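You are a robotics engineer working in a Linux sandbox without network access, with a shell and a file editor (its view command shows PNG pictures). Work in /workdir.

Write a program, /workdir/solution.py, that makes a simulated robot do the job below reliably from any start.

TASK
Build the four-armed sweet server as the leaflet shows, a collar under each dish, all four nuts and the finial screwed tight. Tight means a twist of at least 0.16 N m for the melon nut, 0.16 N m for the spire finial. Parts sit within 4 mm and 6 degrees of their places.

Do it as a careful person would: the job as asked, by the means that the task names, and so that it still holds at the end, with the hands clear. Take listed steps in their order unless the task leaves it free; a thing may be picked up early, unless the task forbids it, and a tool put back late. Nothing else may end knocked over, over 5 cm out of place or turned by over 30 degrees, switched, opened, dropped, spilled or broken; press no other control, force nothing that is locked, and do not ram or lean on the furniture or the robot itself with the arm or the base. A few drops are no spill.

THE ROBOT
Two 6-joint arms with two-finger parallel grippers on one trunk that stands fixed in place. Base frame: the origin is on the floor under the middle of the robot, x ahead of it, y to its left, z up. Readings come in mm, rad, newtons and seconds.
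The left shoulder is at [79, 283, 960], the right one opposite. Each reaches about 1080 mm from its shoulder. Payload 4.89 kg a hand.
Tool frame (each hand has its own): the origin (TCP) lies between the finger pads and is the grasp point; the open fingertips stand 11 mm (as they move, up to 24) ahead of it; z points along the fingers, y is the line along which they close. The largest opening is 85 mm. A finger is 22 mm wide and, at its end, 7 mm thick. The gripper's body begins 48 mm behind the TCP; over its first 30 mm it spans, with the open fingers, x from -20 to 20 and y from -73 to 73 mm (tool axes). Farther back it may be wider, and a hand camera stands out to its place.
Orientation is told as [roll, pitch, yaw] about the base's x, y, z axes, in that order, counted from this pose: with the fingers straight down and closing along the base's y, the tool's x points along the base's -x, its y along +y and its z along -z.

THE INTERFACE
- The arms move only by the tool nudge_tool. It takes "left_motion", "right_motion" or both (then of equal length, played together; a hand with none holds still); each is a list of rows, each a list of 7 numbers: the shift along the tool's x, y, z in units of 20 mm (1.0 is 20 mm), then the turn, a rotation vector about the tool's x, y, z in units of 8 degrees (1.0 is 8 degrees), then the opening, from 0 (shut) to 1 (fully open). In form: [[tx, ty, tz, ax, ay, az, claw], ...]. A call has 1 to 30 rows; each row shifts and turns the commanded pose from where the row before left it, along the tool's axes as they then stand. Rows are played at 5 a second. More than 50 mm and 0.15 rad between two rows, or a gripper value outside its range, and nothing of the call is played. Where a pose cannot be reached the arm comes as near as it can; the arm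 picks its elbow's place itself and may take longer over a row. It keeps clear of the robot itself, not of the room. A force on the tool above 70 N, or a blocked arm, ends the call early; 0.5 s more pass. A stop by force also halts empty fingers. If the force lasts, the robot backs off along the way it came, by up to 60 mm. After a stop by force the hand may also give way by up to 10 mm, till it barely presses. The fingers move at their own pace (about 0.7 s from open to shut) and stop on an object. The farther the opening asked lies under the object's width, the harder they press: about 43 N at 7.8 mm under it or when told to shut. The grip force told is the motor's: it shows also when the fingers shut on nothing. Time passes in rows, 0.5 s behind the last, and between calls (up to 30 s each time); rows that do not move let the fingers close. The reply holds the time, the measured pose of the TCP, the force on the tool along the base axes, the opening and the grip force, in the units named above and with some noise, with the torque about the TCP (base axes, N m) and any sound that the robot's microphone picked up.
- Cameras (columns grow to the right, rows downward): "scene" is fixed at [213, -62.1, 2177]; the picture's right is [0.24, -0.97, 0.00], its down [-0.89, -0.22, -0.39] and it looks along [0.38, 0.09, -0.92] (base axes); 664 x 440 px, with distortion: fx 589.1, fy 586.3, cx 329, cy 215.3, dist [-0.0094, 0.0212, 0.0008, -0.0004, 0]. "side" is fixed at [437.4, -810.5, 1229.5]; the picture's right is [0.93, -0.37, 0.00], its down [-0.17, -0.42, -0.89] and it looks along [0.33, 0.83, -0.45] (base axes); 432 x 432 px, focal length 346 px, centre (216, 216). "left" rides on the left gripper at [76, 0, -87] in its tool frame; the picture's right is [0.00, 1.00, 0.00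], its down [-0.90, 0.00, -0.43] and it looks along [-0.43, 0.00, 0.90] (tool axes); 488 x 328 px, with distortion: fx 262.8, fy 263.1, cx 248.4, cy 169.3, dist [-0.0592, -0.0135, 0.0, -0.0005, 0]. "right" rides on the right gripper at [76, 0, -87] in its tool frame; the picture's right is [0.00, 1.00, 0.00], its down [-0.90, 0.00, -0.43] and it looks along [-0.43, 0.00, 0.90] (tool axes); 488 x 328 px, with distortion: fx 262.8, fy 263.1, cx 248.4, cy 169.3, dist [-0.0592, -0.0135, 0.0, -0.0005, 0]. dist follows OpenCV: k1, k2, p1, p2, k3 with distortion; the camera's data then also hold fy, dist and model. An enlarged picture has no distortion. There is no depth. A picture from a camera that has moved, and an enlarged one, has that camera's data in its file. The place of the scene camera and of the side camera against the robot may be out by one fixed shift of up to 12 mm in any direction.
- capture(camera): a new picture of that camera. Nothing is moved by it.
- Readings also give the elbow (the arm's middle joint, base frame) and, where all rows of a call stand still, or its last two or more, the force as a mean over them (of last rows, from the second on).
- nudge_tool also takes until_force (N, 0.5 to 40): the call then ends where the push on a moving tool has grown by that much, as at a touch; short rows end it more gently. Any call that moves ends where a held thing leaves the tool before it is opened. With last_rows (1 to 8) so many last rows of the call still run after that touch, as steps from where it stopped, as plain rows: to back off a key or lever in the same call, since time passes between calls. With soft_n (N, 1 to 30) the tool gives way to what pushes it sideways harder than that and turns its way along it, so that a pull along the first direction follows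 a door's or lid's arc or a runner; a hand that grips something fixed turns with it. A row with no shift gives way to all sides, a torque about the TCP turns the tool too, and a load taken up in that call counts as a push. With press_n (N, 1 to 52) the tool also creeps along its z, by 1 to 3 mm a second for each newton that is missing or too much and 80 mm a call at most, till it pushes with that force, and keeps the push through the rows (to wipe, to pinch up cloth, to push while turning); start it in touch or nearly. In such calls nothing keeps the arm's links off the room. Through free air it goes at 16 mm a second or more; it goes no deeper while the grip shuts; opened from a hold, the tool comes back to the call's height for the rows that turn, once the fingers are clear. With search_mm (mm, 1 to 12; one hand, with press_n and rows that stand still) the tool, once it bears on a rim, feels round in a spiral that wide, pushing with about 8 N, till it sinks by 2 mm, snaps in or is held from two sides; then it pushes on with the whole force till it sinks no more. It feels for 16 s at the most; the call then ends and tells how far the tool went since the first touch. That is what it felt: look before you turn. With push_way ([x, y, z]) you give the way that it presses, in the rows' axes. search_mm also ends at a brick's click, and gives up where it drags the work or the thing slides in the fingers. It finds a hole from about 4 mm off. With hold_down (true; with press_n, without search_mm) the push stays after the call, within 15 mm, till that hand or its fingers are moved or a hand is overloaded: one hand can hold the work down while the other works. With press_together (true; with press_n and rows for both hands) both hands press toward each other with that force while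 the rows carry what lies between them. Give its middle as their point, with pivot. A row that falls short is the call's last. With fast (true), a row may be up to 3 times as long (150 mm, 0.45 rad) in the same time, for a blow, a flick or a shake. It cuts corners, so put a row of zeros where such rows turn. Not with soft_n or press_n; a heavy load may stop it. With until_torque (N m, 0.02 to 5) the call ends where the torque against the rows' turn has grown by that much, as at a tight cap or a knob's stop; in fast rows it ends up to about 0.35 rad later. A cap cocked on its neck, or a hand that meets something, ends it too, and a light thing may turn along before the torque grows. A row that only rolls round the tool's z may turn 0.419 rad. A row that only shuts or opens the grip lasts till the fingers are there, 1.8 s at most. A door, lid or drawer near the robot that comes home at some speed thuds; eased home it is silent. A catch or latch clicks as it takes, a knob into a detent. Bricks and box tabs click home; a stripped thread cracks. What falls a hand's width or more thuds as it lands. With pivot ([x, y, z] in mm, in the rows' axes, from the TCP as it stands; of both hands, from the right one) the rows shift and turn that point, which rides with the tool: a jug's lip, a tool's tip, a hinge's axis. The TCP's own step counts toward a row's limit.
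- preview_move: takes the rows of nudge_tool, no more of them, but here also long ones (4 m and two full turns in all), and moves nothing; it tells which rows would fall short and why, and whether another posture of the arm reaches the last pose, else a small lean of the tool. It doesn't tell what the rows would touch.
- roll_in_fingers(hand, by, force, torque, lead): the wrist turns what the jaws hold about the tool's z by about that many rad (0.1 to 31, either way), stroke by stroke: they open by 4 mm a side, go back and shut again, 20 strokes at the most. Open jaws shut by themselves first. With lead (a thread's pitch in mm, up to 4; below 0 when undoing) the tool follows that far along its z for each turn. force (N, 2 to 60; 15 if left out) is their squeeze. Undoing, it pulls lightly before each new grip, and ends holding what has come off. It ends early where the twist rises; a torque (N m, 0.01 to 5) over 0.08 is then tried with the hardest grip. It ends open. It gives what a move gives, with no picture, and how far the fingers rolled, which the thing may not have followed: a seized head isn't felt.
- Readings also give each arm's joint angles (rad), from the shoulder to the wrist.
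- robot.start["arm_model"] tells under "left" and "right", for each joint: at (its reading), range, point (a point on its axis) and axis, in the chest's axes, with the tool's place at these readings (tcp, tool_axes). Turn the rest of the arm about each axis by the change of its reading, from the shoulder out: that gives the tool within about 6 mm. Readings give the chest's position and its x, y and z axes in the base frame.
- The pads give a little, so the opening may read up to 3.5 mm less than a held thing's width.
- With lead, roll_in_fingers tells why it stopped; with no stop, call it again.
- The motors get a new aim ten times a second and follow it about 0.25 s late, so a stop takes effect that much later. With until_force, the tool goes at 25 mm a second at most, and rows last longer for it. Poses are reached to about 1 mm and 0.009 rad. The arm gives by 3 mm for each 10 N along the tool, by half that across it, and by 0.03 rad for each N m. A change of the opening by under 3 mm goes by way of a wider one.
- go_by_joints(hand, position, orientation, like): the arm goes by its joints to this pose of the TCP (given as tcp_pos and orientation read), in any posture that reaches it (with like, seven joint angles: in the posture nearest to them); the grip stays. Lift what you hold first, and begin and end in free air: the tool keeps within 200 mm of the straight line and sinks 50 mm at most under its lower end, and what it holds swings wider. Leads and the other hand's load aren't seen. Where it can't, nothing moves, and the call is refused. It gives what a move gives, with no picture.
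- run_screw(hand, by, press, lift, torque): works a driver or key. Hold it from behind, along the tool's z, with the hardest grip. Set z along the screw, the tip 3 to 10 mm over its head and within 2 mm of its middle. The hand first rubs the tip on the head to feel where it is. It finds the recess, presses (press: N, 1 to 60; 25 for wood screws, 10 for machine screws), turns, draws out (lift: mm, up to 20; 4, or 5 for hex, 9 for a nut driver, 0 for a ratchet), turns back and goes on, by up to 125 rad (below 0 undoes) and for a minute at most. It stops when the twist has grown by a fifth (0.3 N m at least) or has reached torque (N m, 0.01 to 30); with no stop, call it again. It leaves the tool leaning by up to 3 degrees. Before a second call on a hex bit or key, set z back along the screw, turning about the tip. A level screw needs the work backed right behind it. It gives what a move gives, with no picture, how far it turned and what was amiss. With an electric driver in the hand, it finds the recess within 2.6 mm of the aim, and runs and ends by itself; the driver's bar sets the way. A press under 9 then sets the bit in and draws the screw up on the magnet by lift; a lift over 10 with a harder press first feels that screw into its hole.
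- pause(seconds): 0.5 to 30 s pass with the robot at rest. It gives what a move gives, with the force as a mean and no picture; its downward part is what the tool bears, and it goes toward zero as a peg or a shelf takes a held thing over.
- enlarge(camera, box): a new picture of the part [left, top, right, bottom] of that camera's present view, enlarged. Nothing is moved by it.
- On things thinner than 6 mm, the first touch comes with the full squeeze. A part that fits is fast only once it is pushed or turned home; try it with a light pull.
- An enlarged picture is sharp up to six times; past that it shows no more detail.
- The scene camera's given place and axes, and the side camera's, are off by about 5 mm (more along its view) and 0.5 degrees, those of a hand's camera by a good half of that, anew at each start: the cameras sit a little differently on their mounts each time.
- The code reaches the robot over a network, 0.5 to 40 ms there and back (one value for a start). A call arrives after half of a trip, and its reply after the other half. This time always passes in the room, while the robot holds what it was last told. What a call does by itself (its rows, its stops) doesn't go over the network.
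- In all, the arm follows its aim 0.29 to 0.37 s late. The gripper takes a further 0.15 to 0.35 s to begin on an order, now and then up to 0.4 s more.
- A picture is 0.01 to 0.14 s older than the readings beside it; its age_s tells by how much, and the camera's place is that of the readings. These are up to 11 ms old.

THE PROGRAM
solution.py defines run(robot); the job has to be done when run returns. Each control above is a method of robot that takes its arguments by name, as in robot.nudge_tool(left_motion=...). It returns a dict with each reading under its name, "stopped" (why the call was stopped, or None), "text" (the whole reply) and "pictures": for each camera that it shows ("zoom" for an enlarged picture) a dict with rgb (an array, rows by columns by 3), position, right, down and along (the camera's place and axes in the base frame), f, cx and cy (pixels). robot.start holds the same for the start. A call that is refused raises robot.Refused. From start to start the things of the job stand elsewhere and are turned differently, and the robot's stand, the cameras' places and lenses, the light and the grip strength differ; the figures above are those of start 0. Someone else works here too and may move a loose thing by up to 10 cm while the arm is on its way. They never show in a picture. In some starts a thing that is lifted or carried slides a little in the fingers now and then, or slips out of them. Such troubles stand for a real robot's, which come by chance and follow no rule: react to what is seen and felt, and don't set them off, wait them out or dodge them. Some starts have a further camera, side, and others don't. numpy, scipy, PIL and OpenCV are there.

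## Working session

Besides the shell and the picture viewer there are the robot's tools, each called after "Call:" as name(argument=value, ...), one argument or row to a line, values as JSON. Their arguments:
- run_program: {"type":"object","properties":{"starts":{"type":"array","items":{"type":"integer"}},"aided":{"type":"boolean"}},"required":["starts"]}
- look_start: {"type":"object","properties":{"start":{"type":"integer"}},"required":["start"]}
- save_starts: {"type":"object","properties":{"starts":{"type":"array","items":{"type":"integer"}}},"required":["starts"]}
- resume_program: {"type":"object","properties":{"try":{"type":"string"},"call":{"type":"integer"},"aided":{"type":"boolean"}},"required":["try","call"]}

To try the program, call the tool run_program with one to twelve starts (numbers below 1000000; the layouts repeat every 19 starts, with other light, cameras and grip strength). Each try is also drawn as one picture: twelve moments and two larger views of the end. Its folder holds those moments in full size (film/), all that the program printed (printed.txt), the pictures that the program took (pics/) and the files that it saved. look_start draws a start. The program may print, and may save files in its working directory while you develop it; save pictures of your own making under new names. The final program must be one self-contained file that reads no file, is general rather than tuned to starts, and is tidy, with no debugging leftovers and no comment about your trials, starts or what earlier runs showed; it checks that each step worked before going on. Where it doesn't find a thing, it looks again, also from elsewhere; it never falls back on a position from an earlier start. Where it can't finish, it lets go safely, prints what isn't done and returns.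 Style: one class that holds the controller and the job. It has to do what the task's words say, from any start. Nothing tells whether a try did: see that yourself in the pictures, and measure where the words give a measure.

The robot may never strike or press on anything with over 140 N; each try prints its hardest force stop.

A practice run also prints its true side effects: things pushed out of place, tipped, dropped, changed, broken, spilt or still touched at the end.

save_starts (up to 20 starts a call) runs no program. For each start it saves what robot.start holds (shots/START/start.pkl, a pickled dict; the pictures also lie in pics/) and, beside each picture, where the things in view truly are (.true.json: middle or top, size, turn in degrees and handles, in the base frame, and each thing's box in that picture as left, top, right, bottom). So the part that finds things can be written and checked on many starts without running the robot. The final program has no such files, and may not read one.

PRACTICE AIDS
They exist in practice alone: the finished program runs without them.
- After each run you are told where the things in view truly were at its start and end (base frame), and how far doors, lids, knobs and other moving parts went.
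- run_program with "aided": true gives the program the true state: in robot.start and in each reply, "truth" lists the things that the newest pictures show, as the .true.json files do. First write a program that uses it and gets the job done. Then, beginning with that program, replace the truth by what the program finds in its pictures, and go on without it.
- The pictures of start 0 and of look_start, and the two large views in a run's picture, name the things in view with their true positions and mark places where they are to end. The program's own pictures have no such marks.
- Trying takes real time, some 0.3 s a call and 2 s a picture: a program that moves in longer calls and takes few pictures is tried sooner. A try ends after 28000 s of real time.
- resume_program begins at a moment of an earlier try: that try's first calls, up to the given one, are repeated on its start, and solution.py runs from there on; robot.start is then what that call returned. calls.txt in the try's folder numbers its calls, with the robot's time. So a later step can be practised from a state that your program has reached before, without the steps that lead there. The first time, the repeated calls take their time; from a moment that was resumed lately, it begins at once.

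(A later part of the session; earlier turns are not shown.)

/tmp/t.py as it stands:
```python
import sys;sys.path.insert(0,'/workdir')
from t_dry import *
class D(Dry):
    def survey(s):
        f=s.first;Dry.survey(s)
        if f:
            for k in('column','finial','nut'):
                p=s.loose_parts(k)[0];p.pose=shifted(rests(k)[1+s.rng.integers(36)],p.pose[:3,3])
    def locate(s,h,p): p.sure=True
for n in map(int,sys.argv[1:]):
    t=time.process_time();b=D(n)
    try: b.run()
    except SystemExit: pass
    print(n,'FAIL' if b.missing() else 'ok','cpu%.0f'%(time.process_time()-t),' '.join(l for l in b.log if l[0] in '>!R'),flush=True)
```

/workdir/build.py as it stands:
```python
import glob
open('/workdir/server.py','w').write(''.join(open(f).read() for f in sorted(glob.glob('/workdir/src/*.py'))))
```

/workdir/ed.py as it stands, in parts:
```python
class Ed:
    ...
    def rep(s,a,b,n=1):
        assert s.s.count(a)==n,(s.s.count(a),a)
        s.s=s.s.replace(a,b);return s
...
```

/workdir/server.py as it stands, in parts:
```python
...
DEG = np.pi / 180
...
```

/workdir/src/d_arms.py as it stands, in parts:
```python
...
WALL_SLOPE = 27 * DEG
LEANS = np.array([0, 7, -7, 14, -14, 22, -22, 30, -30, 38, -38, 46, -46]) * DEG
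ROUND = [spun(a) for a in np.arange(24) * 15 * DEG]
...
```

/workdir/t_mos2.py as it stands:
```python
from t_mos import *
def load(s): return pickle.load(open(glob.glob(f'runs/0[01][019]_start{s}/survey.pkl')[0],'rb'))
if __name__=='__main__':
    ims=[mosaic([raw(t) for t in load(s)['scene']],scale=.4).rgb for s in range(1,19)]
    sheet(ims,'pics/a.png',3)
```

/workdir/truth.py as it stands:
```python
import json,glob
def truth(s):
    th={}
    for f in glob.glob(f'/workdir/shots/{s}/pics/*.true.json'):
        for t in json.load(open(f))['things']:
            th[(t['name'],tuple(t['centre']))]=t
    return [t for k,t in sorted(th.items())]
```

```bash
cd /workdir; sed -n 331,900p src/e_builder.py
```

```text
        raise RuntimeError(f"no hand can look at the {part.kind}")

    def measure_grip(self):
        """Finds how the held part sits between the fingers."""
        self.check_grip()
        hand, part = self.held.hand, self.held.part
        body = SHAPES[part.kind]
        view = self.snap(hand, carried(self.pose(hand) @ self.held.grip, body.skin), 8, [part])
        view.pose = inv(view.hand) @ view.pose
        about = carried(inv(self.held.grip), Z * (8 - finger_reach(self.held.width)))
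        grip, share = fit([view], body, self.held.grip, (3, 1.5, 1.5, 0.05, 0.1, 0.05), 5, about=about,
                          reaches=(2.5, 1.6, 1.0, 0.6, 0.5))
        if share < GOOD_FIT * 0.8:
            raise RuntimeError(f"the {part.kind} doesn't sit in the fingers as it should")
        self.held.grip = grip

    def lookouts(self, hand, pose, points, but, count):
        """Poses near this one from which the camera sees the points, from different sides."""
        obstacles, focus, options = self.obstacles(), points.mean(0), []
        for offset in product((-70, -35, 0, 35, 70), (-70, -35, 0, 35, 70), (0, 35)):
            stand = shifted(pose, offset)
            cost = awkwardness(hand, [stand], self.gap(hand), obstacles, self.table)
            if cost < 20 and self.gaps(hand, stand, obstacles).min() > 13:
                ray = (stand @ CAMERA_MOUNT)[:3, 3] - focus
                cost += 20 * (1 - self.sight(hand, stand, points, but)) + norm(ray) / 100 + 60 * max(unit(ray)[2] - 0.93, 0)
                options.append(Record(pose=stand, cost=cost, ray=unit(ray)))
        if not options:
            raise RuntimeError("no place to look from")
        chosen = []
        for _ in range(count):
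            chosen.append(min(options, key=lambda option: option.cost + sum(
                15 * max(0.45 - norm(option.ray - other.ray), 0) for other in chosen)))
        return [option.pose for option in reversed(chosen)]

    def measure_post(self, hand, post, pose, count=2):
        """Measures the topmost part on a post, or the base at an empty socket, from near a pose."""
        part = self.stacks.get(post, self.stacks[ROD])[-1]
        body = SHAPES[part.kind]
        if post not in self.stacks:
            about = carried(SOCKETS[post], Z * PEG_LENGTH)
            points = np.r_[ring(34, HUB_TOP, count=8), ring(6, 0, count=12) + about]
            spread = (3, 3, 0.7, 0.003, 0.003, 0.05)
        else:
            about = carried(inv(part.pose), self.tips[post])
            seat = SEATS[part.kind]
            if part.kind not in ("base", "arm"):
                body = changed(body, pieces=body.pieces + pin(seat[2], about[2]))
            points = np.r_[np.linspace(seat + (about - seat) / 4, about, 8), ring(12, 0, count=8) + seat]
            spread = (3, 3, 1, 0.02, 0.02, 0.02 if part.kind == "arm" else 0)
        points, views = carried(part.pose, points), []
        for stand in self.lookouts(hand, pose, points, [part], count):
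            self.travel(hand, stand)
            framed = points_of(part) if body.hollow else points
            views.append(self.snap(hand, framed, 10, [part] + self.stacks.get(post, []), points.mean(0)))
        pose, share = fit(views[::-1], body, part.pose, spread, 7, about=about, reaches=(2.5, 1.6, 1.0, 0.6, 0.5))
        if share < GOOD_FIT * 0.8:
            raise RuntimeError(f"the {part.kind} on the server isn't where it was")
        if post in self.stacks:
            self.tips[post] = carried(pose, about)
        part.pose = pose
        return views

    # ------------------------------------------------ planning

    def doubt(self, pose):
        """A cost for a hand pose like those of late attempts that came to nothing."""
        return 2 * sum(apart(pose, other) < 20 and norm(pose[:3, :3] - other[:3, :3]) < 0.6 for other in self.tried)

    def plan(self, part, goals, also=(), start=None):
        """The easiest way to take a part to one of the goals, or None. Without goals, just to lift it.

        A goal has poses for the part, the height from which it is lowered, the lean it allows and,
        if it is on the server, its post. start is where the part is supposed to be by then.
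        """
        points, start, best = self.obstacles([part], also), part.pose if start is None else start, None

        def easiest(hand, poses, rise, gap):
            costs = [awkwardness(hand, [pose, shifted(pose, Z * rise), pose @ frame(Z * HOVER)], gap, points,
                                 self.table) + abs(posture(hand, pose).roll) / 8 + self.doubt(pose) for pose in poses]
            return min(zip(costs, range(len(costs))), default=(np.inf, None))

        for grip, hand in product(grips(part.kind, start, self.table), SIDES):
            suited, gap = [goal for goal in goals if grip.firm or goal.post is None], grip.width + OPENING
            if (best and best.cost < grip.cost + 1) or (goals and not suited):
                continue
            cost, index = easiest(hand, grip.poses, LIFT, gap)
            if cost == np.inf:
                continue
            hold = inv(start) @ grip.poses[index]
            for goal in suited or [None]:
                more, targets = 0, goal and [pose for pose in goal.poses if tilt_of(pose @ hold) < goal.lean]
                if goal:
                    more, index = easiest(hand, [pose @ hold for pose in targets], goal.rise, gap)
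                if grip.cost + cost + more < (best.cost if best else np.inf):
                    best = Record(cost=grip.cost + cost + more, part=part, hand=hand, width=grip.width, hold=hold,
                                  goal=goal, target=goal and targets[index])
        return best

    def goal_on(self, kind, post):
        if post not in self.stacks:
            return Record(poses=[self.stacks[ROD][0].pose @ SOCKETS[post]], rise=PEG_LENGTH + 12, lean=50 * DEG,
                          post=post)
        below = self.stacks[post][-1]
        seat = frame(np.r_[self.tips[post][:2], carried(below.pose, SEATS[below.kind])[2]])
        return Record(poses=[seat @ turn for turn in ROUND], rise=self.tips[post][2] - seat[2, 3] + 12,
                      lean=(3 if kind in THREADED else 50) * DEG, post=post)

    def reach_over(self, places):
        """For each hand, whether it can stand upright over each place."""
        poses = np.array([frame(place) for place in places])
        return np.array([posture(hand, poses).slack > 22 for hand in SIDES])

    def screw_reach(self, site):
        """The places of the screws of a server at a site, and which hand can stand over which."""
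        screws = np.array([part.pose[:3, 3] for part in design(site, len(STEPS)) if part.kind in THREADED])
        return screws, self.reach_over(screws + Z * 60)

    def plan_slide(self, base, site, but):
        """The easiest hold for sliding the base to a site, or None. Best the fingers close along the way."""
        points, way, plans = self.obstacles([base, *but]), unit((site - base.pose)[:3, 3] + 1e-9), []
        for hand, hold in product(SIDES, HUB_HOLDS):
            poses = [pose @ hold for pose in track(base.pose, site)]
            askew = 1 - min(abs(pose[:3, 1] @ way) for pose in poses)
            if askew < 0.6:
                poses += [end @ frame(Z * HOVER) for end in (poses[0], poses[-1])]
                cost = awkwardness(hand, poses, FULL_GAP, points, self.table) / len(poses) + 3 * askew
                plans += [Record(cost=cost, hand=hand, hold=hold)] * bool(cost < np.inf)
        return min(plans, key=lambda plan: plan.cost, default=None)

    def choose_site(self, base):
        """Where to build: the hands must stand upright over every screw, with few parts in the way."""
        others = [part for part in self.loose if part is not base]
        middles = np.array([middle_of(part)[:2] for part in others])
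        radii = np.array([norm(points_of(part)[:, :2] - middle, axis=1).max() for part, middle in zip(others, middles)])
        late = np.array([part.kind not in ("arm", "column", "collar") for part in others])
        fixed, options = cKDTree(self.obstacles(self.loose)[:, :2]), []
        grid = product(np.arange(self.front + 85, 880, 20), np.arange(-320, 320, 20), np.arange(-30, 31, 15) * DEG)
        for site in [base.pose] + [frame((x, y, self.table), base.pose[:3, :3]) @ spun(yaw) for x, y, yaw in grid]:
            screws, reach = self.screw_reach(site)
            way = np.linspace(base.pose[:2, 3], site[:2, 3], 12)
            if reach.any(0).all() and fixed.query(way[3:])[0].min() > 78 and fixed.query(screws[:, :2])[0].min() > 20:
                gaps = norm(middles[:, None] - screws[:, :2], axis=2) - radii[:, None]
                in_the_way = (gaps[:, ROD] < 90) | (gaps[:, STUDS].min(1) < np.where(late, 65, 25))
                in_the_way |= norm(middles[:, None] - way, axis=2).min(1) - radii < 80
                cost = in_the_way.sum() + 0.6 * (~reach).sum() + apart(site, base.pose) / 200
                options.append((cost + norm(turn_of(site @ inv(base.pose))) + 2 * (site is not base.pose), site))
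        for _, site in sorted(options, key=lambda option: option[0]):
            if site is base.pose or self.plan_slide(base, site, others):
                return site
        raise RuntimeError("no room to build within reach")

    def server_to_be(self, steps):
        """The server after so many steps, and the base all along its way if it has yet to be slid."""
        ways = [track(part.pose, self.site) for part in self.loose if part.kind == "base"]
        return design(self.site, steps) + [Record(kind="base", pose=pose) for way in ways for pose in way]

    def free_spots(self, part, rest, onward=()):
        """A few goals on the table for a part that rests that way, clear of all things and of the
        server to be. The best come first: those of a hand that also reaches an onward goal."""
        ys = self.obstacles()[:, 1]
        spots = block(np.arange(self.front + 30, 930, 12), np.arange(ys.min() + 30, ys.max() - 30, 12), [self.table])
        reach = self.reach_over(spots + Z * 110)
        spots, reach = spots[reach.any(0)], reach[:, reach.any(0)]
        foot = carried(rest, SHAPES[part.kind].skin)
        foot = foot[np.unique(np.round(foot[:, :2] / 8), axis=0, return_index=True)[1]]
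        things = distance_from(self.obstacles([part]))
        server = distance_from(np.vstack([points_of(p) for p in self.server_to_be(len(STEPS))]))
        gaps = np.array([np.minimum.reduce([things(feet), server(feet) - 25, feet[..., 0] - self.front]).min(1)
                         for feet in (spots[:, None] + carried(turn, foot) for turn in ROUND)]).T
        costs = norm(spots - middle_of(part), axis=1) / 200 + 3 * np.exp(-gaps.mean(1) / 15) + ~reach.all(0) / 2
        if onward:
            costs += 5 * ~reach[self.reach_over([goal.poses[0][:3, 3] + Z * 60 for goal in onward]).any(1)].any(0)
        costs[gaps.max(1) < 14] = np.inf
        goals = []
        while costs.min() < np.inf and len(goals) < 20:
            best = costs.argmin()
            poses = [frame(spots[best]) @ turn @ rest for turn, gap in zip(ROUND, gaps[best]) if gap >= 14]
            goals.append(Record(poses=poses, rise=LIFT, lean=58 * DEG, post=None))
            costs[norm(spots - spots[best], axis=1) < 50] = np.inf
        return goals

    def detour(self, part, spots, onward):
        """A plan that sets a part down at a spot from which it can go on to an onward goal, or None."""
        for spot in spots:
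            if not self.plan(part, [spot]):
                continue
            if part.kind != "arm" and upright(spot.poses[0]):
                poses = spot.poses * bool(not onward or self.plan(part, onward, start=spot.poses[0]))
            else:
                poses = [pose for pose in spot.poses[::2] if not onward or self.plan(part, onward, start=pose)]
            plan = self.plan(part, [changed(spot, poses=poses)])
            if plan:
                return plan
        return None

    # ------------------------------------------------ handling

    def go_gently(self, hand, pose, limit=8):
        stopped = self.slide(hand, [pose], until_force=limit)
        if stopped:
            raise RuntimeError(f"the {hand} hand met something: {stopped}")

    def check_grip(self):
        if not -3.6 < self.gap(self.held.hand) - self.held.width < 3:
            raise RuntimeError(f"the {self.held.part.kind} isn't between the fingers")

    def take(self, plan):
        """Looks at a part, grips it as planned and lifts it. False if the look calls for a new plan."""
        hand, part, kind, gap = plan.hand, plan.part, plan.part.kind, plan.width + OPENING
        self.make_way_for(hand)
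        self.claws[hand] = gap / FULL_GAP
        self.tried.append(part.pose @ plan.hold)
        hover = part.pose @ plan.hold @ frame(Z * HOVER)
        blind, before = self.sight(hand, hover, points_of(part), [part]) < 0.75, part.pose
        if blind:
            self.look_at(part, [hand])
        else:
            self.travel(hand, hover)
            self.locate(hand, part)
        grasp = part.pose @ plan.hold
        hover = grasp @ frame(Z * HOVER)
        if (part.kind != kind or upright(part.pose) != upright(before)
                or awkwardness(hand, track(hover, grasp), gap, self.obstacles([part]), self.table) == np.inf):
            return False
        if blind or apart(hover, self.pose(hand)) > 3:
            self.travel(hand, hover)
        self.go_gently(hand, grasp @ frame(Z * 6))
        self.go(hand, grasp)
        self.set_fingers(hand, 0)
        self.held = Record(hand=hand, part=part, width=plan.width, grip=inv(self.pose(hand)) @ part.pose, way_out=None)
        self.check_grip()
        self.held.way_out = grasp[2, 3] + LIFT
        self.go_gently(hand, shifted(grasp, Z * LIFT), 35)
        return True

    def aligned(self, target):
        """The hand pose that puts the held part at a pose. A round part keeps its turn in the hand."""
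        if self.held.part.kind != "arm":
            held = self.pose(self.held.hand) @ self.held.grip
            target = frame(target[:3, 3], turned(held, swing(held[:3, 2], target[:3, 2]))[:3, :3])
        return target @ inv(self.held.grip)

    def settle(self, hand, pose):
        """Moves till the held part's origin is truly where this hand pose puts it."""
        aim = pose
        for _ in range(4):
            self.go(hand, aim)
            miss = (pose - self.pose(hand))[:3] @ self.held.grip[:, 3]
            if norm(miss[:2]) < 0.3:
                break
            aim = shifted(aim, 0.7 * miss)
        return aim

    def touch_down(self, hand, depth, force=3.0):
        """Lowers the held part till it bears on something. Gives its pose then."""
        self.slide(hand, [shifted(self.pose(hand), -Z * depth)], stride=1.0, until_force=force)
        return self.pose(hand) @ self.held.grip

    def let_go(self):
        hand, part = self.held.hand, self.held.part
< truncated lines 261-262 >
....held.width + OPENING * (2 if part.kind == "base" else 1))
        self.held = None
        self.slide(hand, [self.pose(hand) @ frame(Z * HOVER)])

    def set_down(self, target, height):
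        """Stands the held part on the table, feeling for that from a height."""
        hand, part = self.held.hand, self.held.part
        pose = self.aligned(target)
        self.go_gently(hand, shifted(pose, Z * (height + 3)))
        self.go(hand, shifted(pose, Z * height))
        self.touch_down(hand, height + 5)
        self.let_go()
        part.pose[2, 3] = target[2, 3]

    def shift(self, plan):
        """Takes a part to another place on the table."""
        if self.take(plan):
            self.travel(plan.hand, shifted(plan.target @ plan.hold, Z * LIFT))
            self.measure_grip()
            self.set_down(plan.target, 2)
            self.locate(plan.hand, plan.part)

    def put_away(self):
        """Stands the held part at any free spot."""
        hand, part, hold = self.held.hand, self.held.part, inv(self.held.grip)
        points = self.obstacles()
        for rest in (rests(part.kind)[0], resting(part.kind, part.pose[:3, :3])):
            for target in (pose for spot in self.free_spots(part, rest) for pose in spot.poses):
                poses = [target @ hold, shifted(target @ hold, Z * LIFT), target @ hold @ frame(Z * HOVER)]
                if awkwardness(hand, poses, self.held.width + OPENING, points, self.table) < 8:
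                    self.travel(hand, poses[1])
                    return self.set_down(target, 15)
        raise RuntimeError(f"no spot to put the {part.kind} down")

    def back_off(self):
        """After a setback: puts down what is still held and takes the hands out of the way."""
        if self.held:
            hand, way_out = self.held.hand, self.held.way_out
            if way_out is None or self.gap(hand) < 1.5:
                self.held.part.lost = True
                self.let_go()
            else:
                self.slide(hand, [shifted(self.pose(hand), Z * max(way_out - self.pose(hand)[2, 3], 0))], stride=8.0)
                self.put_away()
        for hand in sorted(SIDES, key=lambda hand: SIDES[hand] * self.pose(hand)[1, 3]):
            self.park(hand)

    def set_aside(self, part, goals=()):
        """Stands a part at a free spot from which it can go on to a goal. A lying part that can't be
        stood up where it is, is first laid where it can. False if there is no way."""
        if not self.plan(part, []):
            return False
        spots = self.free_spots(part, rests(part.kind)[0], goals)
        plan = self.detour(part, spots, goals)
        if not plan and not upright(part.pose):
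            plan = self.detour(part, spots, []) or self.detour(
                part, self.free_spots(part, resting(part.kind, part.pose[:3, :3])), spots[:2])
        if plan:
            self.shift(plan)
        return bool(plan)

    def give_way(self, hand, pose):
        """The pose, moved along any clear sideways push on the hand."""
        push = self.force(hand) * (1, 1, 0)
        return shifted(pose, 0.25 * push) if norm(push) > 2 else pose

    def thread_on(self, hand, pose, depth):
        """Feels the held part onto its pin or into its socket, which is that deep. True if it went."""
        for offset in NUDGES:
            aim, sunk = self.settle(hand, shifted(pose, offset + Z * (depth + 2))), 3
            free = self.force(hand)[2]
            for _ in range(6):
                self.go(hand, shifted(aim, -Z * sunk))
                last, aim = aim, self.give_way(hand, aim)
                if self.force(hand)[2] - free < 3:
                    sunk += 2
                elif aim is last:
                    break
                if sunk > 7:
                    return True
        self.go(hand, shifted(pose, Z * (depth + 12)))
        return False

    def push_home(self, plan, pose):
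        """Lowers the held part along its post. True if it comes to bear at its seat."""
        hand = plan.hand
        left = (self.pose(hand) - pose)[2, 3]
        if left > 8:
            self.slide(hand, [shifted(self.pose(hand), -Z * (left - 5))], stride=3.0, until_force=6)
        for force in (4, 7, 10):
            self.touch_down(hand, max((self.pose(hand) - pose)[2, 3], 0) + 4, force)
            if plan.part.kind == "arm":
                self.measure_grip()
            height = (self.pose(hand) @ self.held.grip - plan.target)[2, 3]
            print('home', force, round(height, 1), self.force(hand))
            if height < 2:
                return height > -3.5
            self.go(hand, self.give_way(hand, self.pose(hand)))
        return False

    def line_up(self, plan):
        """Measures the post and the held part. Gives the hand's pose for the part's seat, and how
        far above that the part first meets the post."""
        hand, post = plan.hand, plan.goal.post
        self.measure_post(hand, post, shifted(plan.target @ plan.hold, Z * (plan.goal.rise + 12)))
        self.measure_grip()
        plan.goal = self.goal_on(plan.part.kind, post)
        plan.target = min(plan.goal.poses, key=lambda pose: norm(turn_of(pose @ inv(plan.target))))
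        self.travel(hand, shifted(self.aligned(plan.target), Z * plan.goal.rise))
        self.held.way_out = self.pose(hand)[2, 3]
        return self.aligned(plan.target), plan.goal.rise - 12

    def insert(self, plan):
        """Puts the held part on its post, down to its seat."""
        hand, part = plan.hand, plan.part
        for _ in range(3):
            pose, depth = self.line_up(plan)
            if self.thread_on(hand, pose, depth):
                if self.push_home(plan, pose):
                    return self.let_go()
                self.slide(hand, [shifted(self.pose(hand), Z * (self.held.way_out - self.pose(hand)[2, 3]))], stride=5.0)
        raise RuntimeError(f"the {part.kind} won't go onto its post")

    def upright_at(self, hand, place):
        return frame(place, Z * heading(self.pose(hand)[:3, 0]))

    def start_thread(self, plan):
        """Presses the held nut over its stud. Gives the hand's place for the nut's seat."""
        hand, depth = plan.hand, self.line_up(plan)[1]
        if tilt_of(self.held.grip) > 5 * DEG or norm(self.held.grip[:2, 3]) > 2.5:
            raise RuntimeError(f"the {plan.part.kind} sits askew in the fingers")
        self.wind(hand, STROKE)
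        seat = self.upright_at(hand, plan.target[:3, 3]) @ frame(-self.held.grip[:3, 3])
        for offset in NUDGES:
            aim = self.settle(hand, shifted(seat, offset + Z * (depth + 2)))
            for sunk in (3.5, 5.5, 7):
                self.go(hand, shifted(aim, -Z * sunk))
                print('sunk', sunk, round((self.pose(hand) - seat)[2, 3], 2), self.force(hand), round(depth, 1), self.held.grip[:3, 3])
                if (self.pose(hand) - seat)[2, 3] < THREAD + 1:
                    return np.r_[plan.target[:2, 3], seat[2, 3]]
            self.go(hand, shifted(seat, Z * (depth + 6)))
        raise RuntimeError(f"the {plan.part.kind} won't go onto its stud")

    def regrip(self, hand, place, gap):
        """Opens, winds the wrist back and takes a nut anew."""
        self.set_fingers(hand, self.held.width + OPENING)
        self.wind(hand, STROKE)
        self.go(hand, self.upright_at(hand, place))
        self.set_fingers(hand, gap)
        self.check_grip()

    def tighten(self, hand, seat):
        """Turns on with the hardest grip till the twist is felt, then till the fingers slip. It never
        turns back while it grips, as a stop by torque would: that loosens the nut."""
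        for _ in range(3):
            self.regrip(hand, seat, 0)
            for angle in np.arange(STROKE - 0.17, 1 - STROKE, -0.17):
                self.wind(hand, angle, 0.1, rest=3)
                print('twist', round(angle, 2), self.readings[hand + "_wrist_torque"], self.readings[hand + "_gripper_force"])
                if self.readings[hand + "_wrist_torque"][2] > TWIST:
                    self.wind(hand, angle - 0.8, 0.1)
                    return
        raise RuntimeError(f"the {self.held.part.kind} doesn't get tight")

    def screw_on(self, plan):
        """Runs the held nut or finial down with a light grip, and tightens it."""
        hand, seat = plan.hand, self.start_thread(plan)
        height, self.held.way_out = THREAD, None
        while not self.wind(hand, -STROKE, until_torque=0.08) and height > -2:
            height -= PITCH * STROKE / np.pi
            self.regrip(hand, seat + Z * max(height, 0), plan.width - 3.3)
        print('left', height, SIDES[hand] * posture(hand, self.pose(hand)).roll)
        self.tighten(hand, seat)
        self.let_go()

    def check_seat(self, plan):
        """Looks whether the part that was just let go sits where it belongs; in doubt, from elsewhere too."""
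        hand, part, body = plan.hand, plan.part, SHAPES[plan.part.kind]
        points, stack = carried(plan.target, body.skin), [part] + self.stacks.get(plan.goal.post, [])
        for look in range(3):
            if look:
                self.travel(hand, self.lookouts(hand, self.pose(hand), points, stack, look)[0])
            pose, share = fit([self.snap(hand, points, 10, stack)], body, plan.target, (1, 1, 3, 0.03, 0.03, 0.02), 5,
                              about=body.skin.mean(0), reaches=(2.5, 1.6, 1.0, 0.6, 0.5))
            print('seat', part.kind, round(share, 2), (pose - plan.target)[:3, 3], round(tilt_of(pose) / DEG, 1))
            if share > GOOD_FIT and norm((pose - plan.target)[:3, 3]) < 3.5 and tilt_of(pose) < 6 * DEG:
                return
        part.lost = True
        raise RuntimeError(f"the {part.kind} doesn't sit where it belongs")

    def record(self, plan):
        part, post = plan.part, plan.goal.post
        self.loose = [other for other in self.loose if other is not part]
        part.pose = plan.target
        if post not in self.stacks:
            self.tips[post] = carried(part.pose, np.array([ARM_SPAN, 0, STUD_TOP]))
        self.stacks.setdefault(post, []).append(part)
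        self.tried = []

    # ------------------------------------------------ the job

    def loose_parts(self, kind):
        parts = [part for part in self.loose if part.kind == kind]
        if not parts:
            raise RuntimeError(f"no {kind} is in sight")
        return parts

    def in_the_way(self, part, server):
        near = cKDTree(np.vstack([points_of(p) for p in server])).query(points_of(part))[0].min()
        return near < 15 or (near < 330 and self.plan(part, [], server) is None)

    def clear_way(self, steps):
        """Sets aside one part that the server would hit or shut in after so many steps. False if none."""
        server = self.server_to_be(steps)
        return any(self.set_aside(part) for part in self.loose if part.kind != "base" and self.in_the_way(part, server))

    def slide_base(self, base):
        plan = self.plan_slide(base, self.site, [])
        if plan is None:
            self.set_aside(max((part for part in self.loose if part is not base),
                               key=lambda part: points_of(part)[:, 2].max() - apart(part.pose, self.site) / 20))
            return
        hand, self.claws[plan.hand] = plan.hand, 1.0
        self.make_way_for(hand)
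        self.travel(hand, base.pose @ plan.hold @ frame(Z * HOVER))
        self.locate(hand, base)
        self.go_gently(hand, base.pose @ plan.hold)
        self.set_fingers(hand, 0)
        self.held = Record(hand=hand, part=base, width=HUB_WIDTH, grip=inv(self.pose(hand)) @ base.pose, way_out=None)
        self.check_grip()
        stopped = self.slide(hand, [shifted(self.site @ plan.hold, Z * 1.5)], stride=5.0, until_force=35)
        self.let_go()
        base.pose = frame(np.r_[base.pose[:2, 3], self.table], Z * heading(base.pose[:3, 0]))
        self.locate(hand, base)
        if stopped:
            raise RuntimeError(f"the base didn't slide: {stopped}")

    def stand_base(self):
        """One action toward having the base where the hands can work on the server."""
        base = self.loose_parts("base")[0]
        if not base.sure:
            self.look_at(base)
            self.site = self.choose_site(base)
        if apart(base.pose, self.site) < 25 and self.screw_reach(base.pose)[1].any(0).all():
            self.loose = [part for part in self.loose if part is not base]
            self.site, self.stacks[ROD], self.tips[ROD] = base.pose, [base], carried(base.pose, Z * ROD_TOP)
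        elif not self.clear_way(0):
            self.slide_base(base)

    def mount(self, kind, posts):
        goals = [self.goal_on(kind, post) for post in posts]
        parts = sorted(self.loose_parts(kind), key=lambda part: apart(part.pose, self.site))
        plan = next(filter(None, (self.plan(part, goals) for part in parts)), None)
        if plan is None:
            if not any(self.set_aside(part, goals) for part in parts):
                raise RuntimeError(f"no {kind} can be brought to the server")
        elif self.take(plan):
            (self.screw_on if kind in THREADED else self.insert)(plan)
            self.check_seat(plan)
            self.record(plan)
            return plan

    def missing(self):
        """The steps that aren't done: their numbers, their parts and the posts that lack them."""
        steps = [(step, kind, [post for post in posts if kind not in [part.kind for part in self.stacks.get(post, [])]])
                 for step, (kind, posts) in enumerate(STEPS, 1)]
        return [step for step in steps if step[2]]

    def act(self):
        """Does the next thing that the job needs."""
        step, kind, posts = self.missing()[0]
        if self.calibrated != set(SIDES):
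            self.calibrate(min(set(SIDES) - self.calibrated))
        elif not self.stacks:
            self.stand_base()
        elif self.cleared == step or not self.clear_way(step):
            self.cleared = step
            self.mount(kind, posts)

    def run(self):
        patience, most, upset = PATIENCE, 0, True
        while self.missing() and patience > 0:
            try:
                if upset:
                    self.back_off()
                    self.survey()
                self.act()
                upset = False
            except (RuntimeError, self.robot.Refused) as trouble:
                print(f"Setback: {trouble}")
                upset = True
            patience = PATIENCE if self.mounted() > most else patience - (3 if upset else 1)
            most = max(most, self.mounted())
        try:
            self.back_off()
        except (RuntimeError, self.robot.Refused) as trouble:
            print(f"The hands aren't clear: {trouble}")
        left = [f"{len(posts)} x {kind}" for _, kind, posts in self.missing()]
        print("Not done, still to be mounted: " + ", ".join(left) if left else "The sweet server is built.")


def run(robot):
    Builder(robot).run()
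```

```bash
cd /workdir; cat dev.py t_dry.py ed.py solution.py
```

```text
"""development wrapper: logs, overlays, checkpoints"""
import sys,os,pickle,time,traceback
sys.path.insert(0,'/workdir')
import server
from server import *
from dbg import overlay,sheet
from PIL import Image
np.set_printoptions(precision=2,suppress=True,linewidth=200)
LOG=open('log.txt','a',buffering=1)
def log(*a): print(*a,file=LOG)
server.print=lambda *a:(a[0][0].isupper() and print(f'#{G.tap.n}',*[str(x)[:170] for x in a]),log('!!',*a))
class Tap:
    def __init__(s,robot,n=0): s.r=robot;s.n=n;s.start=robot.start;s.Refused=robot.Refused;s.verbose=False;s.t=0
    def __getattr__(s,name):
        f=getattr(s.r,name)
        def g(**k):
            s.n+=1;r=f(**k);s.t=r.get('t',s.t)
            h=k.get('hand') or ('left' if 'left_motion' in k else 'right')
            if name not in('enlarge','capture'):
                who=[];fr=sys._getframe(1)
                while fr and len(who)<3:
                    if fr.f_code.co_name not in('call','slide','go','w','<lambda>'): who.append(fr.f_code.co_name)
                    fr=fr.f_back
                extra=[l for l in r['text'].split('\n') if l.strip() and 'joints allow' not in l and not l.startswith(('left_','right_','chest','t:')) and not (r['stopped'] and r['stopped'] in l)]
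                line=f'  #{s.n} {name[:4]} {h[0]} t{r["t"]:.0f} w{time.time()-G.t0:.0f} {np.array(r[h+"_tcp_pos"])} F{np.array(r[h+"_ft_force"])} g{r[h+"_finger_gap"]} {"<".join(who[:2])} '+(r['stopped'] or '').replace('the force on the tool changed by as much as was asked','TOUCH').split(';')[0][:150]+(' '+str(extra)[:400] if extra else '')
                log(line)
                if s.verbose: print(line)
            return r
        return g
G=Record(tap=None,k=0,quiet=False)
_fit=server.fit
def fit_logged(views,body,pose,spread,*a,**k):
    out=_fit(views,body,pose,spread,*a,**k)
    if hasattr(views[0],'hand'):
        who=sys._getframe(1).f_code.co_name;who=sys._getframe(2).f_code.co_name if who.startswith('<') else who
        name=next((n for n,b in SHAPES.items() if b.pieces[0] is body.pieces[0]),'pin')
        ab=np.array(k.get('about',a[2] if len(a)>2 else (0,0,0)),float);G.k+=1
        d=carried(out[0],ab)-carried(pose,ab)
        log(f'  fit{G.k} #{G.tap.n} {who} {name} {out[1]:.2f} d',d,'w',np.degrees(turn_of(out[0]@inv(pose))).round(1))
        for j,v in enumerate(views):
            w=changed(v,rgb=(v.rgb*np.where(v.hidden[...,None]>0,np.array([.7,.7,1]),1)).astype(np.uint8))
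            Image.fromarray(overlay(w,[(body,out[0])],f'{G.k} {who} {name} {out[1]:.2f}')).save(f'fit{G.k:03d}{"abc"[j]}.jpg',quality=88)
        pickle.dump(([changed(v,tones=None,rgb=cv2.imencode('.png',v.rgb)[1],hidden=cv2.imencode('.png',v.hidden)[1]) for v in views],name,changed(body,tree=None) if name=='pin' or body is not SHAPES[name] else None,pose,spread,a,k,out),open(f'fit{G.k:03d}.pkl','wb'))
    return out
server.fit=fit_logged
def save(b,tag,quiet=False):
    d={k:v for k,v in vars(b).items() if k not in('robot',)}
    d['readings']={k:v for k,v in d['readings'].items() if k!='pictures'}
    d['lenses']={k:changed(v,tones=None,rgb=np.zeros(v.rgb.shape,bool)[...,:0],hidden=None) for k,v in d['lenses'].items()}
    pickle.dump(d,open(f'state_{b.robot.n}.pkl','wb'));l=f'== {tag} call {b.robot.n} t {b.robot.t:.0f} wall {time.time()-G.t0:.0f}';log(l);quiet or print(l)
def begin(robot,state=None,cls=None):
    G.t0=time.time();cls=cls or Builder
    if state is None:
        G.tap=Tap(robot);return cls(G.tap)
    G.tap=Tap(robot,int(state.split('_')[-1][:-4]));b=cls.__new__(cls)
    vars(b).update(pickle.load(open('/workdir/runs/'+state,'rb')));b.robot=G.tap
    vars(b).setdefault('calibrated',set(SIDES))
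    return b
_record=Builder.record
def record_logged(s,plan):
    _record(s,plan);log(f'** {plan.part.kind} on {plan.goal.post} {plan.hand} #{s.robot.n} wall {time.time()-G.t0:.0f}')
Builder.record=record_logged
_act=Builder.act
def act_logged(s):
    save(s,'act',quiet=True)
    try: _act(s)
    except RuntimeError: log(''.join(traceback.format_exc().split('\n')[i].strip().split(', in ')[-1]+'>' for i in range(3,len(traceback.format_exc().split('\n'))-2) if 'File' in traceback.format_exc().split('\n')[i]));raise
Builder.act=act_logged
"""offline kinematic dry run of the whole program on the saved surveys"""
from dbg import *
import server,sys,time,traceback
class Fake:
    class Refused(Exception): pass
    def __init__(s,n):
        s.start=pickle.load(open(f'/workdir/shots/{n}/start.pkl','rb'));s.n=0;s.rows=0
        s.p={h:frame(s.start[h+'_tcp_pos'],Rotation.from_euler('xyz',s.start[h+'_orientation']).as_matrix()) for h in SIDES};s.g={h:85. for h in SIDES}
    def out(s):
        s.n+=1;r={'stopped':None}
        for h in SIDES:
            r[h+'_tcp_pos']=s.p[h][:3,3].copy();r[h+'_orientation']=Rotation.from_matrix(s.p[h][:3,:3]).as_euler('xyz');r[h+'_ft_force']=[0,0,0]
            r[h+'_finger_gap']=max(s.g[h],s.b.held.width if s.b.holds(h) else 0)
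        return r
    def nudge_tool(s,left_motion=(),right_motion=(),**k):
        for h,rows in(('left',left_motion),('right',right_motion)):
            for r in rows:
                s.p[h]=s.p[h]@frame(np.array(r[:3])*20*TOOL_AXES,np.array(r[3:6])*8*DEG*TOOL_AXES);s.g[h]=r[6]*85
                s.rows+=max(1,norm(r[:3])*4 if 'until_force' in k else 1)
                if posture(h,s.p[h]).slack<-3: s.b.log.append('REACH:'+sys._getframe(3).f_code.co_name)
        return s.out()
    def go_by_joints(s,hand,position,orientation,like):
        s.p[hand]=frame(position,Rotation.from_euler('xyz',orientation).as_matrix());return s.out()
server.fit=lambda views,body,pose,*a,**k:(pose,0.9)
class Dry(Builder):
    def __init__(s,n):
        r=Fake(n%19);r.b=s;Builder.__init__(s,r);s.n=n;s.log=[];s.rng=np.random.default_rng(n);s.first=True
    def survey(s):
        if not s.first:
            s.cleared=None
            for p in s.loose: p.sure=bool(p.sure)
            return
        s.first=False
        e,lf,F=pickle.load(open(f'/workdir/shots/{s.n%19}/found.pkl','rb'));s.front=e[0]
        foot=along_loop(lf,lf[:,:2],8)[0];s.leaflet=np.vstack([foot+(0.4*z,0,z) for z in range(0,330,10)])
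        off=np.r_[s.rng.normal(0,3,2),0]
        for f in F: f.sure=False;f.lost=False;f.sighting=None;f.pose=shifted(f.pose,off)
        s.loose=[f for f in F if f.kind!='rack'];s.racks=[f for f in F if f.kind=='rack']
        for f in s.loose:
            if f.kind=='base': f.pose=f.pose@spun(s.rng.uniform(0,1.57))
    def snap(s,hand,points,*a,**k):
        v=changed(s.lenses[hand],pose=s.pose(hand)@CAMERA_MOUNT,hand=s.pose(hand));return v
    def calibrate(s,hand):
        t,L=s.table,[(p,p.pose) for p in s.loose];Builder.calibrate(s,hand);s.table=t;s.camera_errors[hand]=np.eye(4)
        for p,q in L: p.pose=q
    def locate(s,hand,part): part.sure=True
    def check_grip(s): pass
    def check_seat(s,p): pass
    def measure_grip(s):
        g=s.held.grip;s.held.grip=turned(shifted(g,s.rng.normal(0,.6,3)),s.rng.normal(0,.012,3)) if s.held.part.kind not in THREADED else g
    def take(s,p):
        s.log.append('%s%s%s%d'%('>'*(p.goal.post is None),p.part.kind[:5].replace(' ',''),p.hand[0].upper(),round(tilt_of(p.part.pose@p.hold)/DEG)))
        return Builder.take(s,p)
    def set_down(s,target,height):
        s.go(s.held.hand,s.aligned(target));p=s.held.part;s.let_go();p.pose=target
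    def insert(s,p): s.go(p.hand,s.line_up(p)[0]);s.let_go()
    screw_on=insert
    def slide_base(s,base): s.log.append('>slide');Builder.slide_base(s,base)
    def act(s):
        try: Builder.act(s)
        except RuntimeError as e:
            s.log.append('!!'+'>'.join(f.name for f in traceback.extract_tb(e.__traceback__)[2:])+':'+str(e)[:40])
            if not hasattr(s,'dumped'): s.dumped=1;pickle.dump({k:v for k,v in vars(s).items() if k!='robot'},open(f'/tmp/dry{s.n}.pkl','wb'))
            if sum(l[:2]=='!!' for l in s.log)>3: raise SystemExit
            raise
server.print=lambda *a:None
if __name__=='__main__':
  for n in map(int,sys.argv[1:]):
    t=time.process_time();b=Dry(n)
    try: b.run()
    except SystemExit: pass
    print(n,'FAIL' if b.missing() else 'ok','cpu%.0f'%(time.process_time()-t),'calls',b.robot.n,'rows%.0f'%b.robot.rows,'shifts',sum(l[0]=='>' for l in b.log),' '.join(l for l in b.log if l[:2] in('!!','RE') or (b.missing() and l[0]=='>')),flush=True)
class Ed:
    def __init__(s,p): s.p=p;s.s=open(p).read()
    def rep(s,a,b,n=1):
        assert s.s.count(a)==n,(s.s.count(a),a)
        s.s=s.s.replace(a,b);return s
    def cut(s,a,b,new):
        i=s.s.index(a);j=s.s.index(b,i+1) if b else len(s.s);s.s=s.s[:i]+new+s.s[j:];return s
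    def __enter__(s): return s
    def __exit__(s,t,*a):
        if t is None: open(s.p,'w').write(s.s)
import sys; sys.path.insert(0,'/workdir')
from dev import *
def run(robot):
    b=begin(robot)
    b.run()
    print('wall',round(time.time()-G.t0))
```

```bash
cd /workdir && python - <<'E'
from ed import Ed
with Ed('src/d_arms.py') as e:
    e.rep("38, -38, 46, -46]) * DEG","38, -38, 46, -46, 53, -53]) * DEG")
E
python build.py; cat t_find.py; (echo 10; echo 15) | OMP_NUM_THREADS=1 timeout 400 xargs -P2 -n1 python t_dry.py
```

```text
from t_mos2 import *
from truth import truth
import time
NAMES={'sweet server base':'base','scroll arm':'arm','leaf collar':'collar','small sweet dish':'small dish','large sweet dish':'large dish','flanged column':'column'}
def raw2(t):
    v=raw(t);v.hidden=np.zeros(v.rgb.shape[:2],np.uint8);return v
def survey(s):
    d=load(s);top=overhead([raw2(t) for t in [d['full']]+d['scene']],740)
    fr,ri,le=front_edge(top,740),-899,839
    g=on_plane(top,np.dstack(np.meshgrid(*map(np.arange,top.rgb.shape[1::-1]))),740)
    on=(g[...,0]>fr-25)&(g[...,1]>ri)&(g[...,1]<le)&(top.hidden==0)
    lf=leaflet_outline(top,on);m=np.zeros_like(top.hidden)
    if lf is not None: paint(m,lf)
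    return top,(fr,ri,le),lf,find_things(top,740,on&(cv2.dilate(m,np.ones((7,7)))==0),COUNTS)
if __name__=='__main__':
    ims=[];out={}
    for s in map(int,sys.argv[1:]):
        t0=time.time();top,e,lf,F=survey(s);out[s]=(e,None if lf is None else on_plane(top,lf,740),F)
        pickle.dump(out[s],open(f'shots/{s}/found.pkl','wb'))
        err=[];bad=[]
        for t in truth(s):
            k=NAMES[t['name']];c=[(carried(f.pose,np.array([48.7,0,24]))if k=='arm' else f.pose[:3,3])[:2]-t['centre'][:2] for f in F if f.kind==k]
            c=min(c,key=norm) if c else np.array([99,99]); err.append(c)
        err=np.array(err);med=np.median(err,0)
        print(s,'%.0fs'%(time.time()-t0),np.round(e),len(F),'off',med,'max %.1f'%norm(err-med,axis=1).max(),' '.join('%s%.2f'%(k[:3],min([f.score for f in F if f.kind==k]+[9])) for k in COUNTS))
        im=overlay(top,[(SHAPES[f.kind],f.pose) for f in F])
        for f in F: cv2.putText(im,f.kind[:3],tuple(project(top,f.pose[:3,3]).astype(int)+[18,0]),0,.7,(0,255,0),2)
        if lf is not None: cv2.polylines(im,[lf],True,(255,0,0),3)
        cv2.polylines(im,[project(top,np.array([[1240,e[1],740],[e[0],e[1],740],[e[0],e[2],740],[1240,e[2],740]])).astype(int)],False,(255,0,0),2)
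        Image.fromarray(im).save(f'pics/f{s}.png')
10 ok cpu56 calls 443 rows2014 shifts 5 
15 ok cpu86 calls 472 rows2204 shifts 8 
```

```bash
cd /workdir && mkdir -p /tmp/found_old && for i in $(seq 0 18); do cp shots/$i/found.pkl /tmp/found_old/$i.pkl; done; (OMP_NUM_THREADS=1 nice -n 19 python t_find.py $(seq 0 18) > /tmp/find.txt 2>&1; OMP_NUM_THREADS=1 nice -n 19 python /tmp/t.py 3 > /tmp/ly.txt 2>&1) > /dev/null 2>&1 &
echo started
```

```text
started
```

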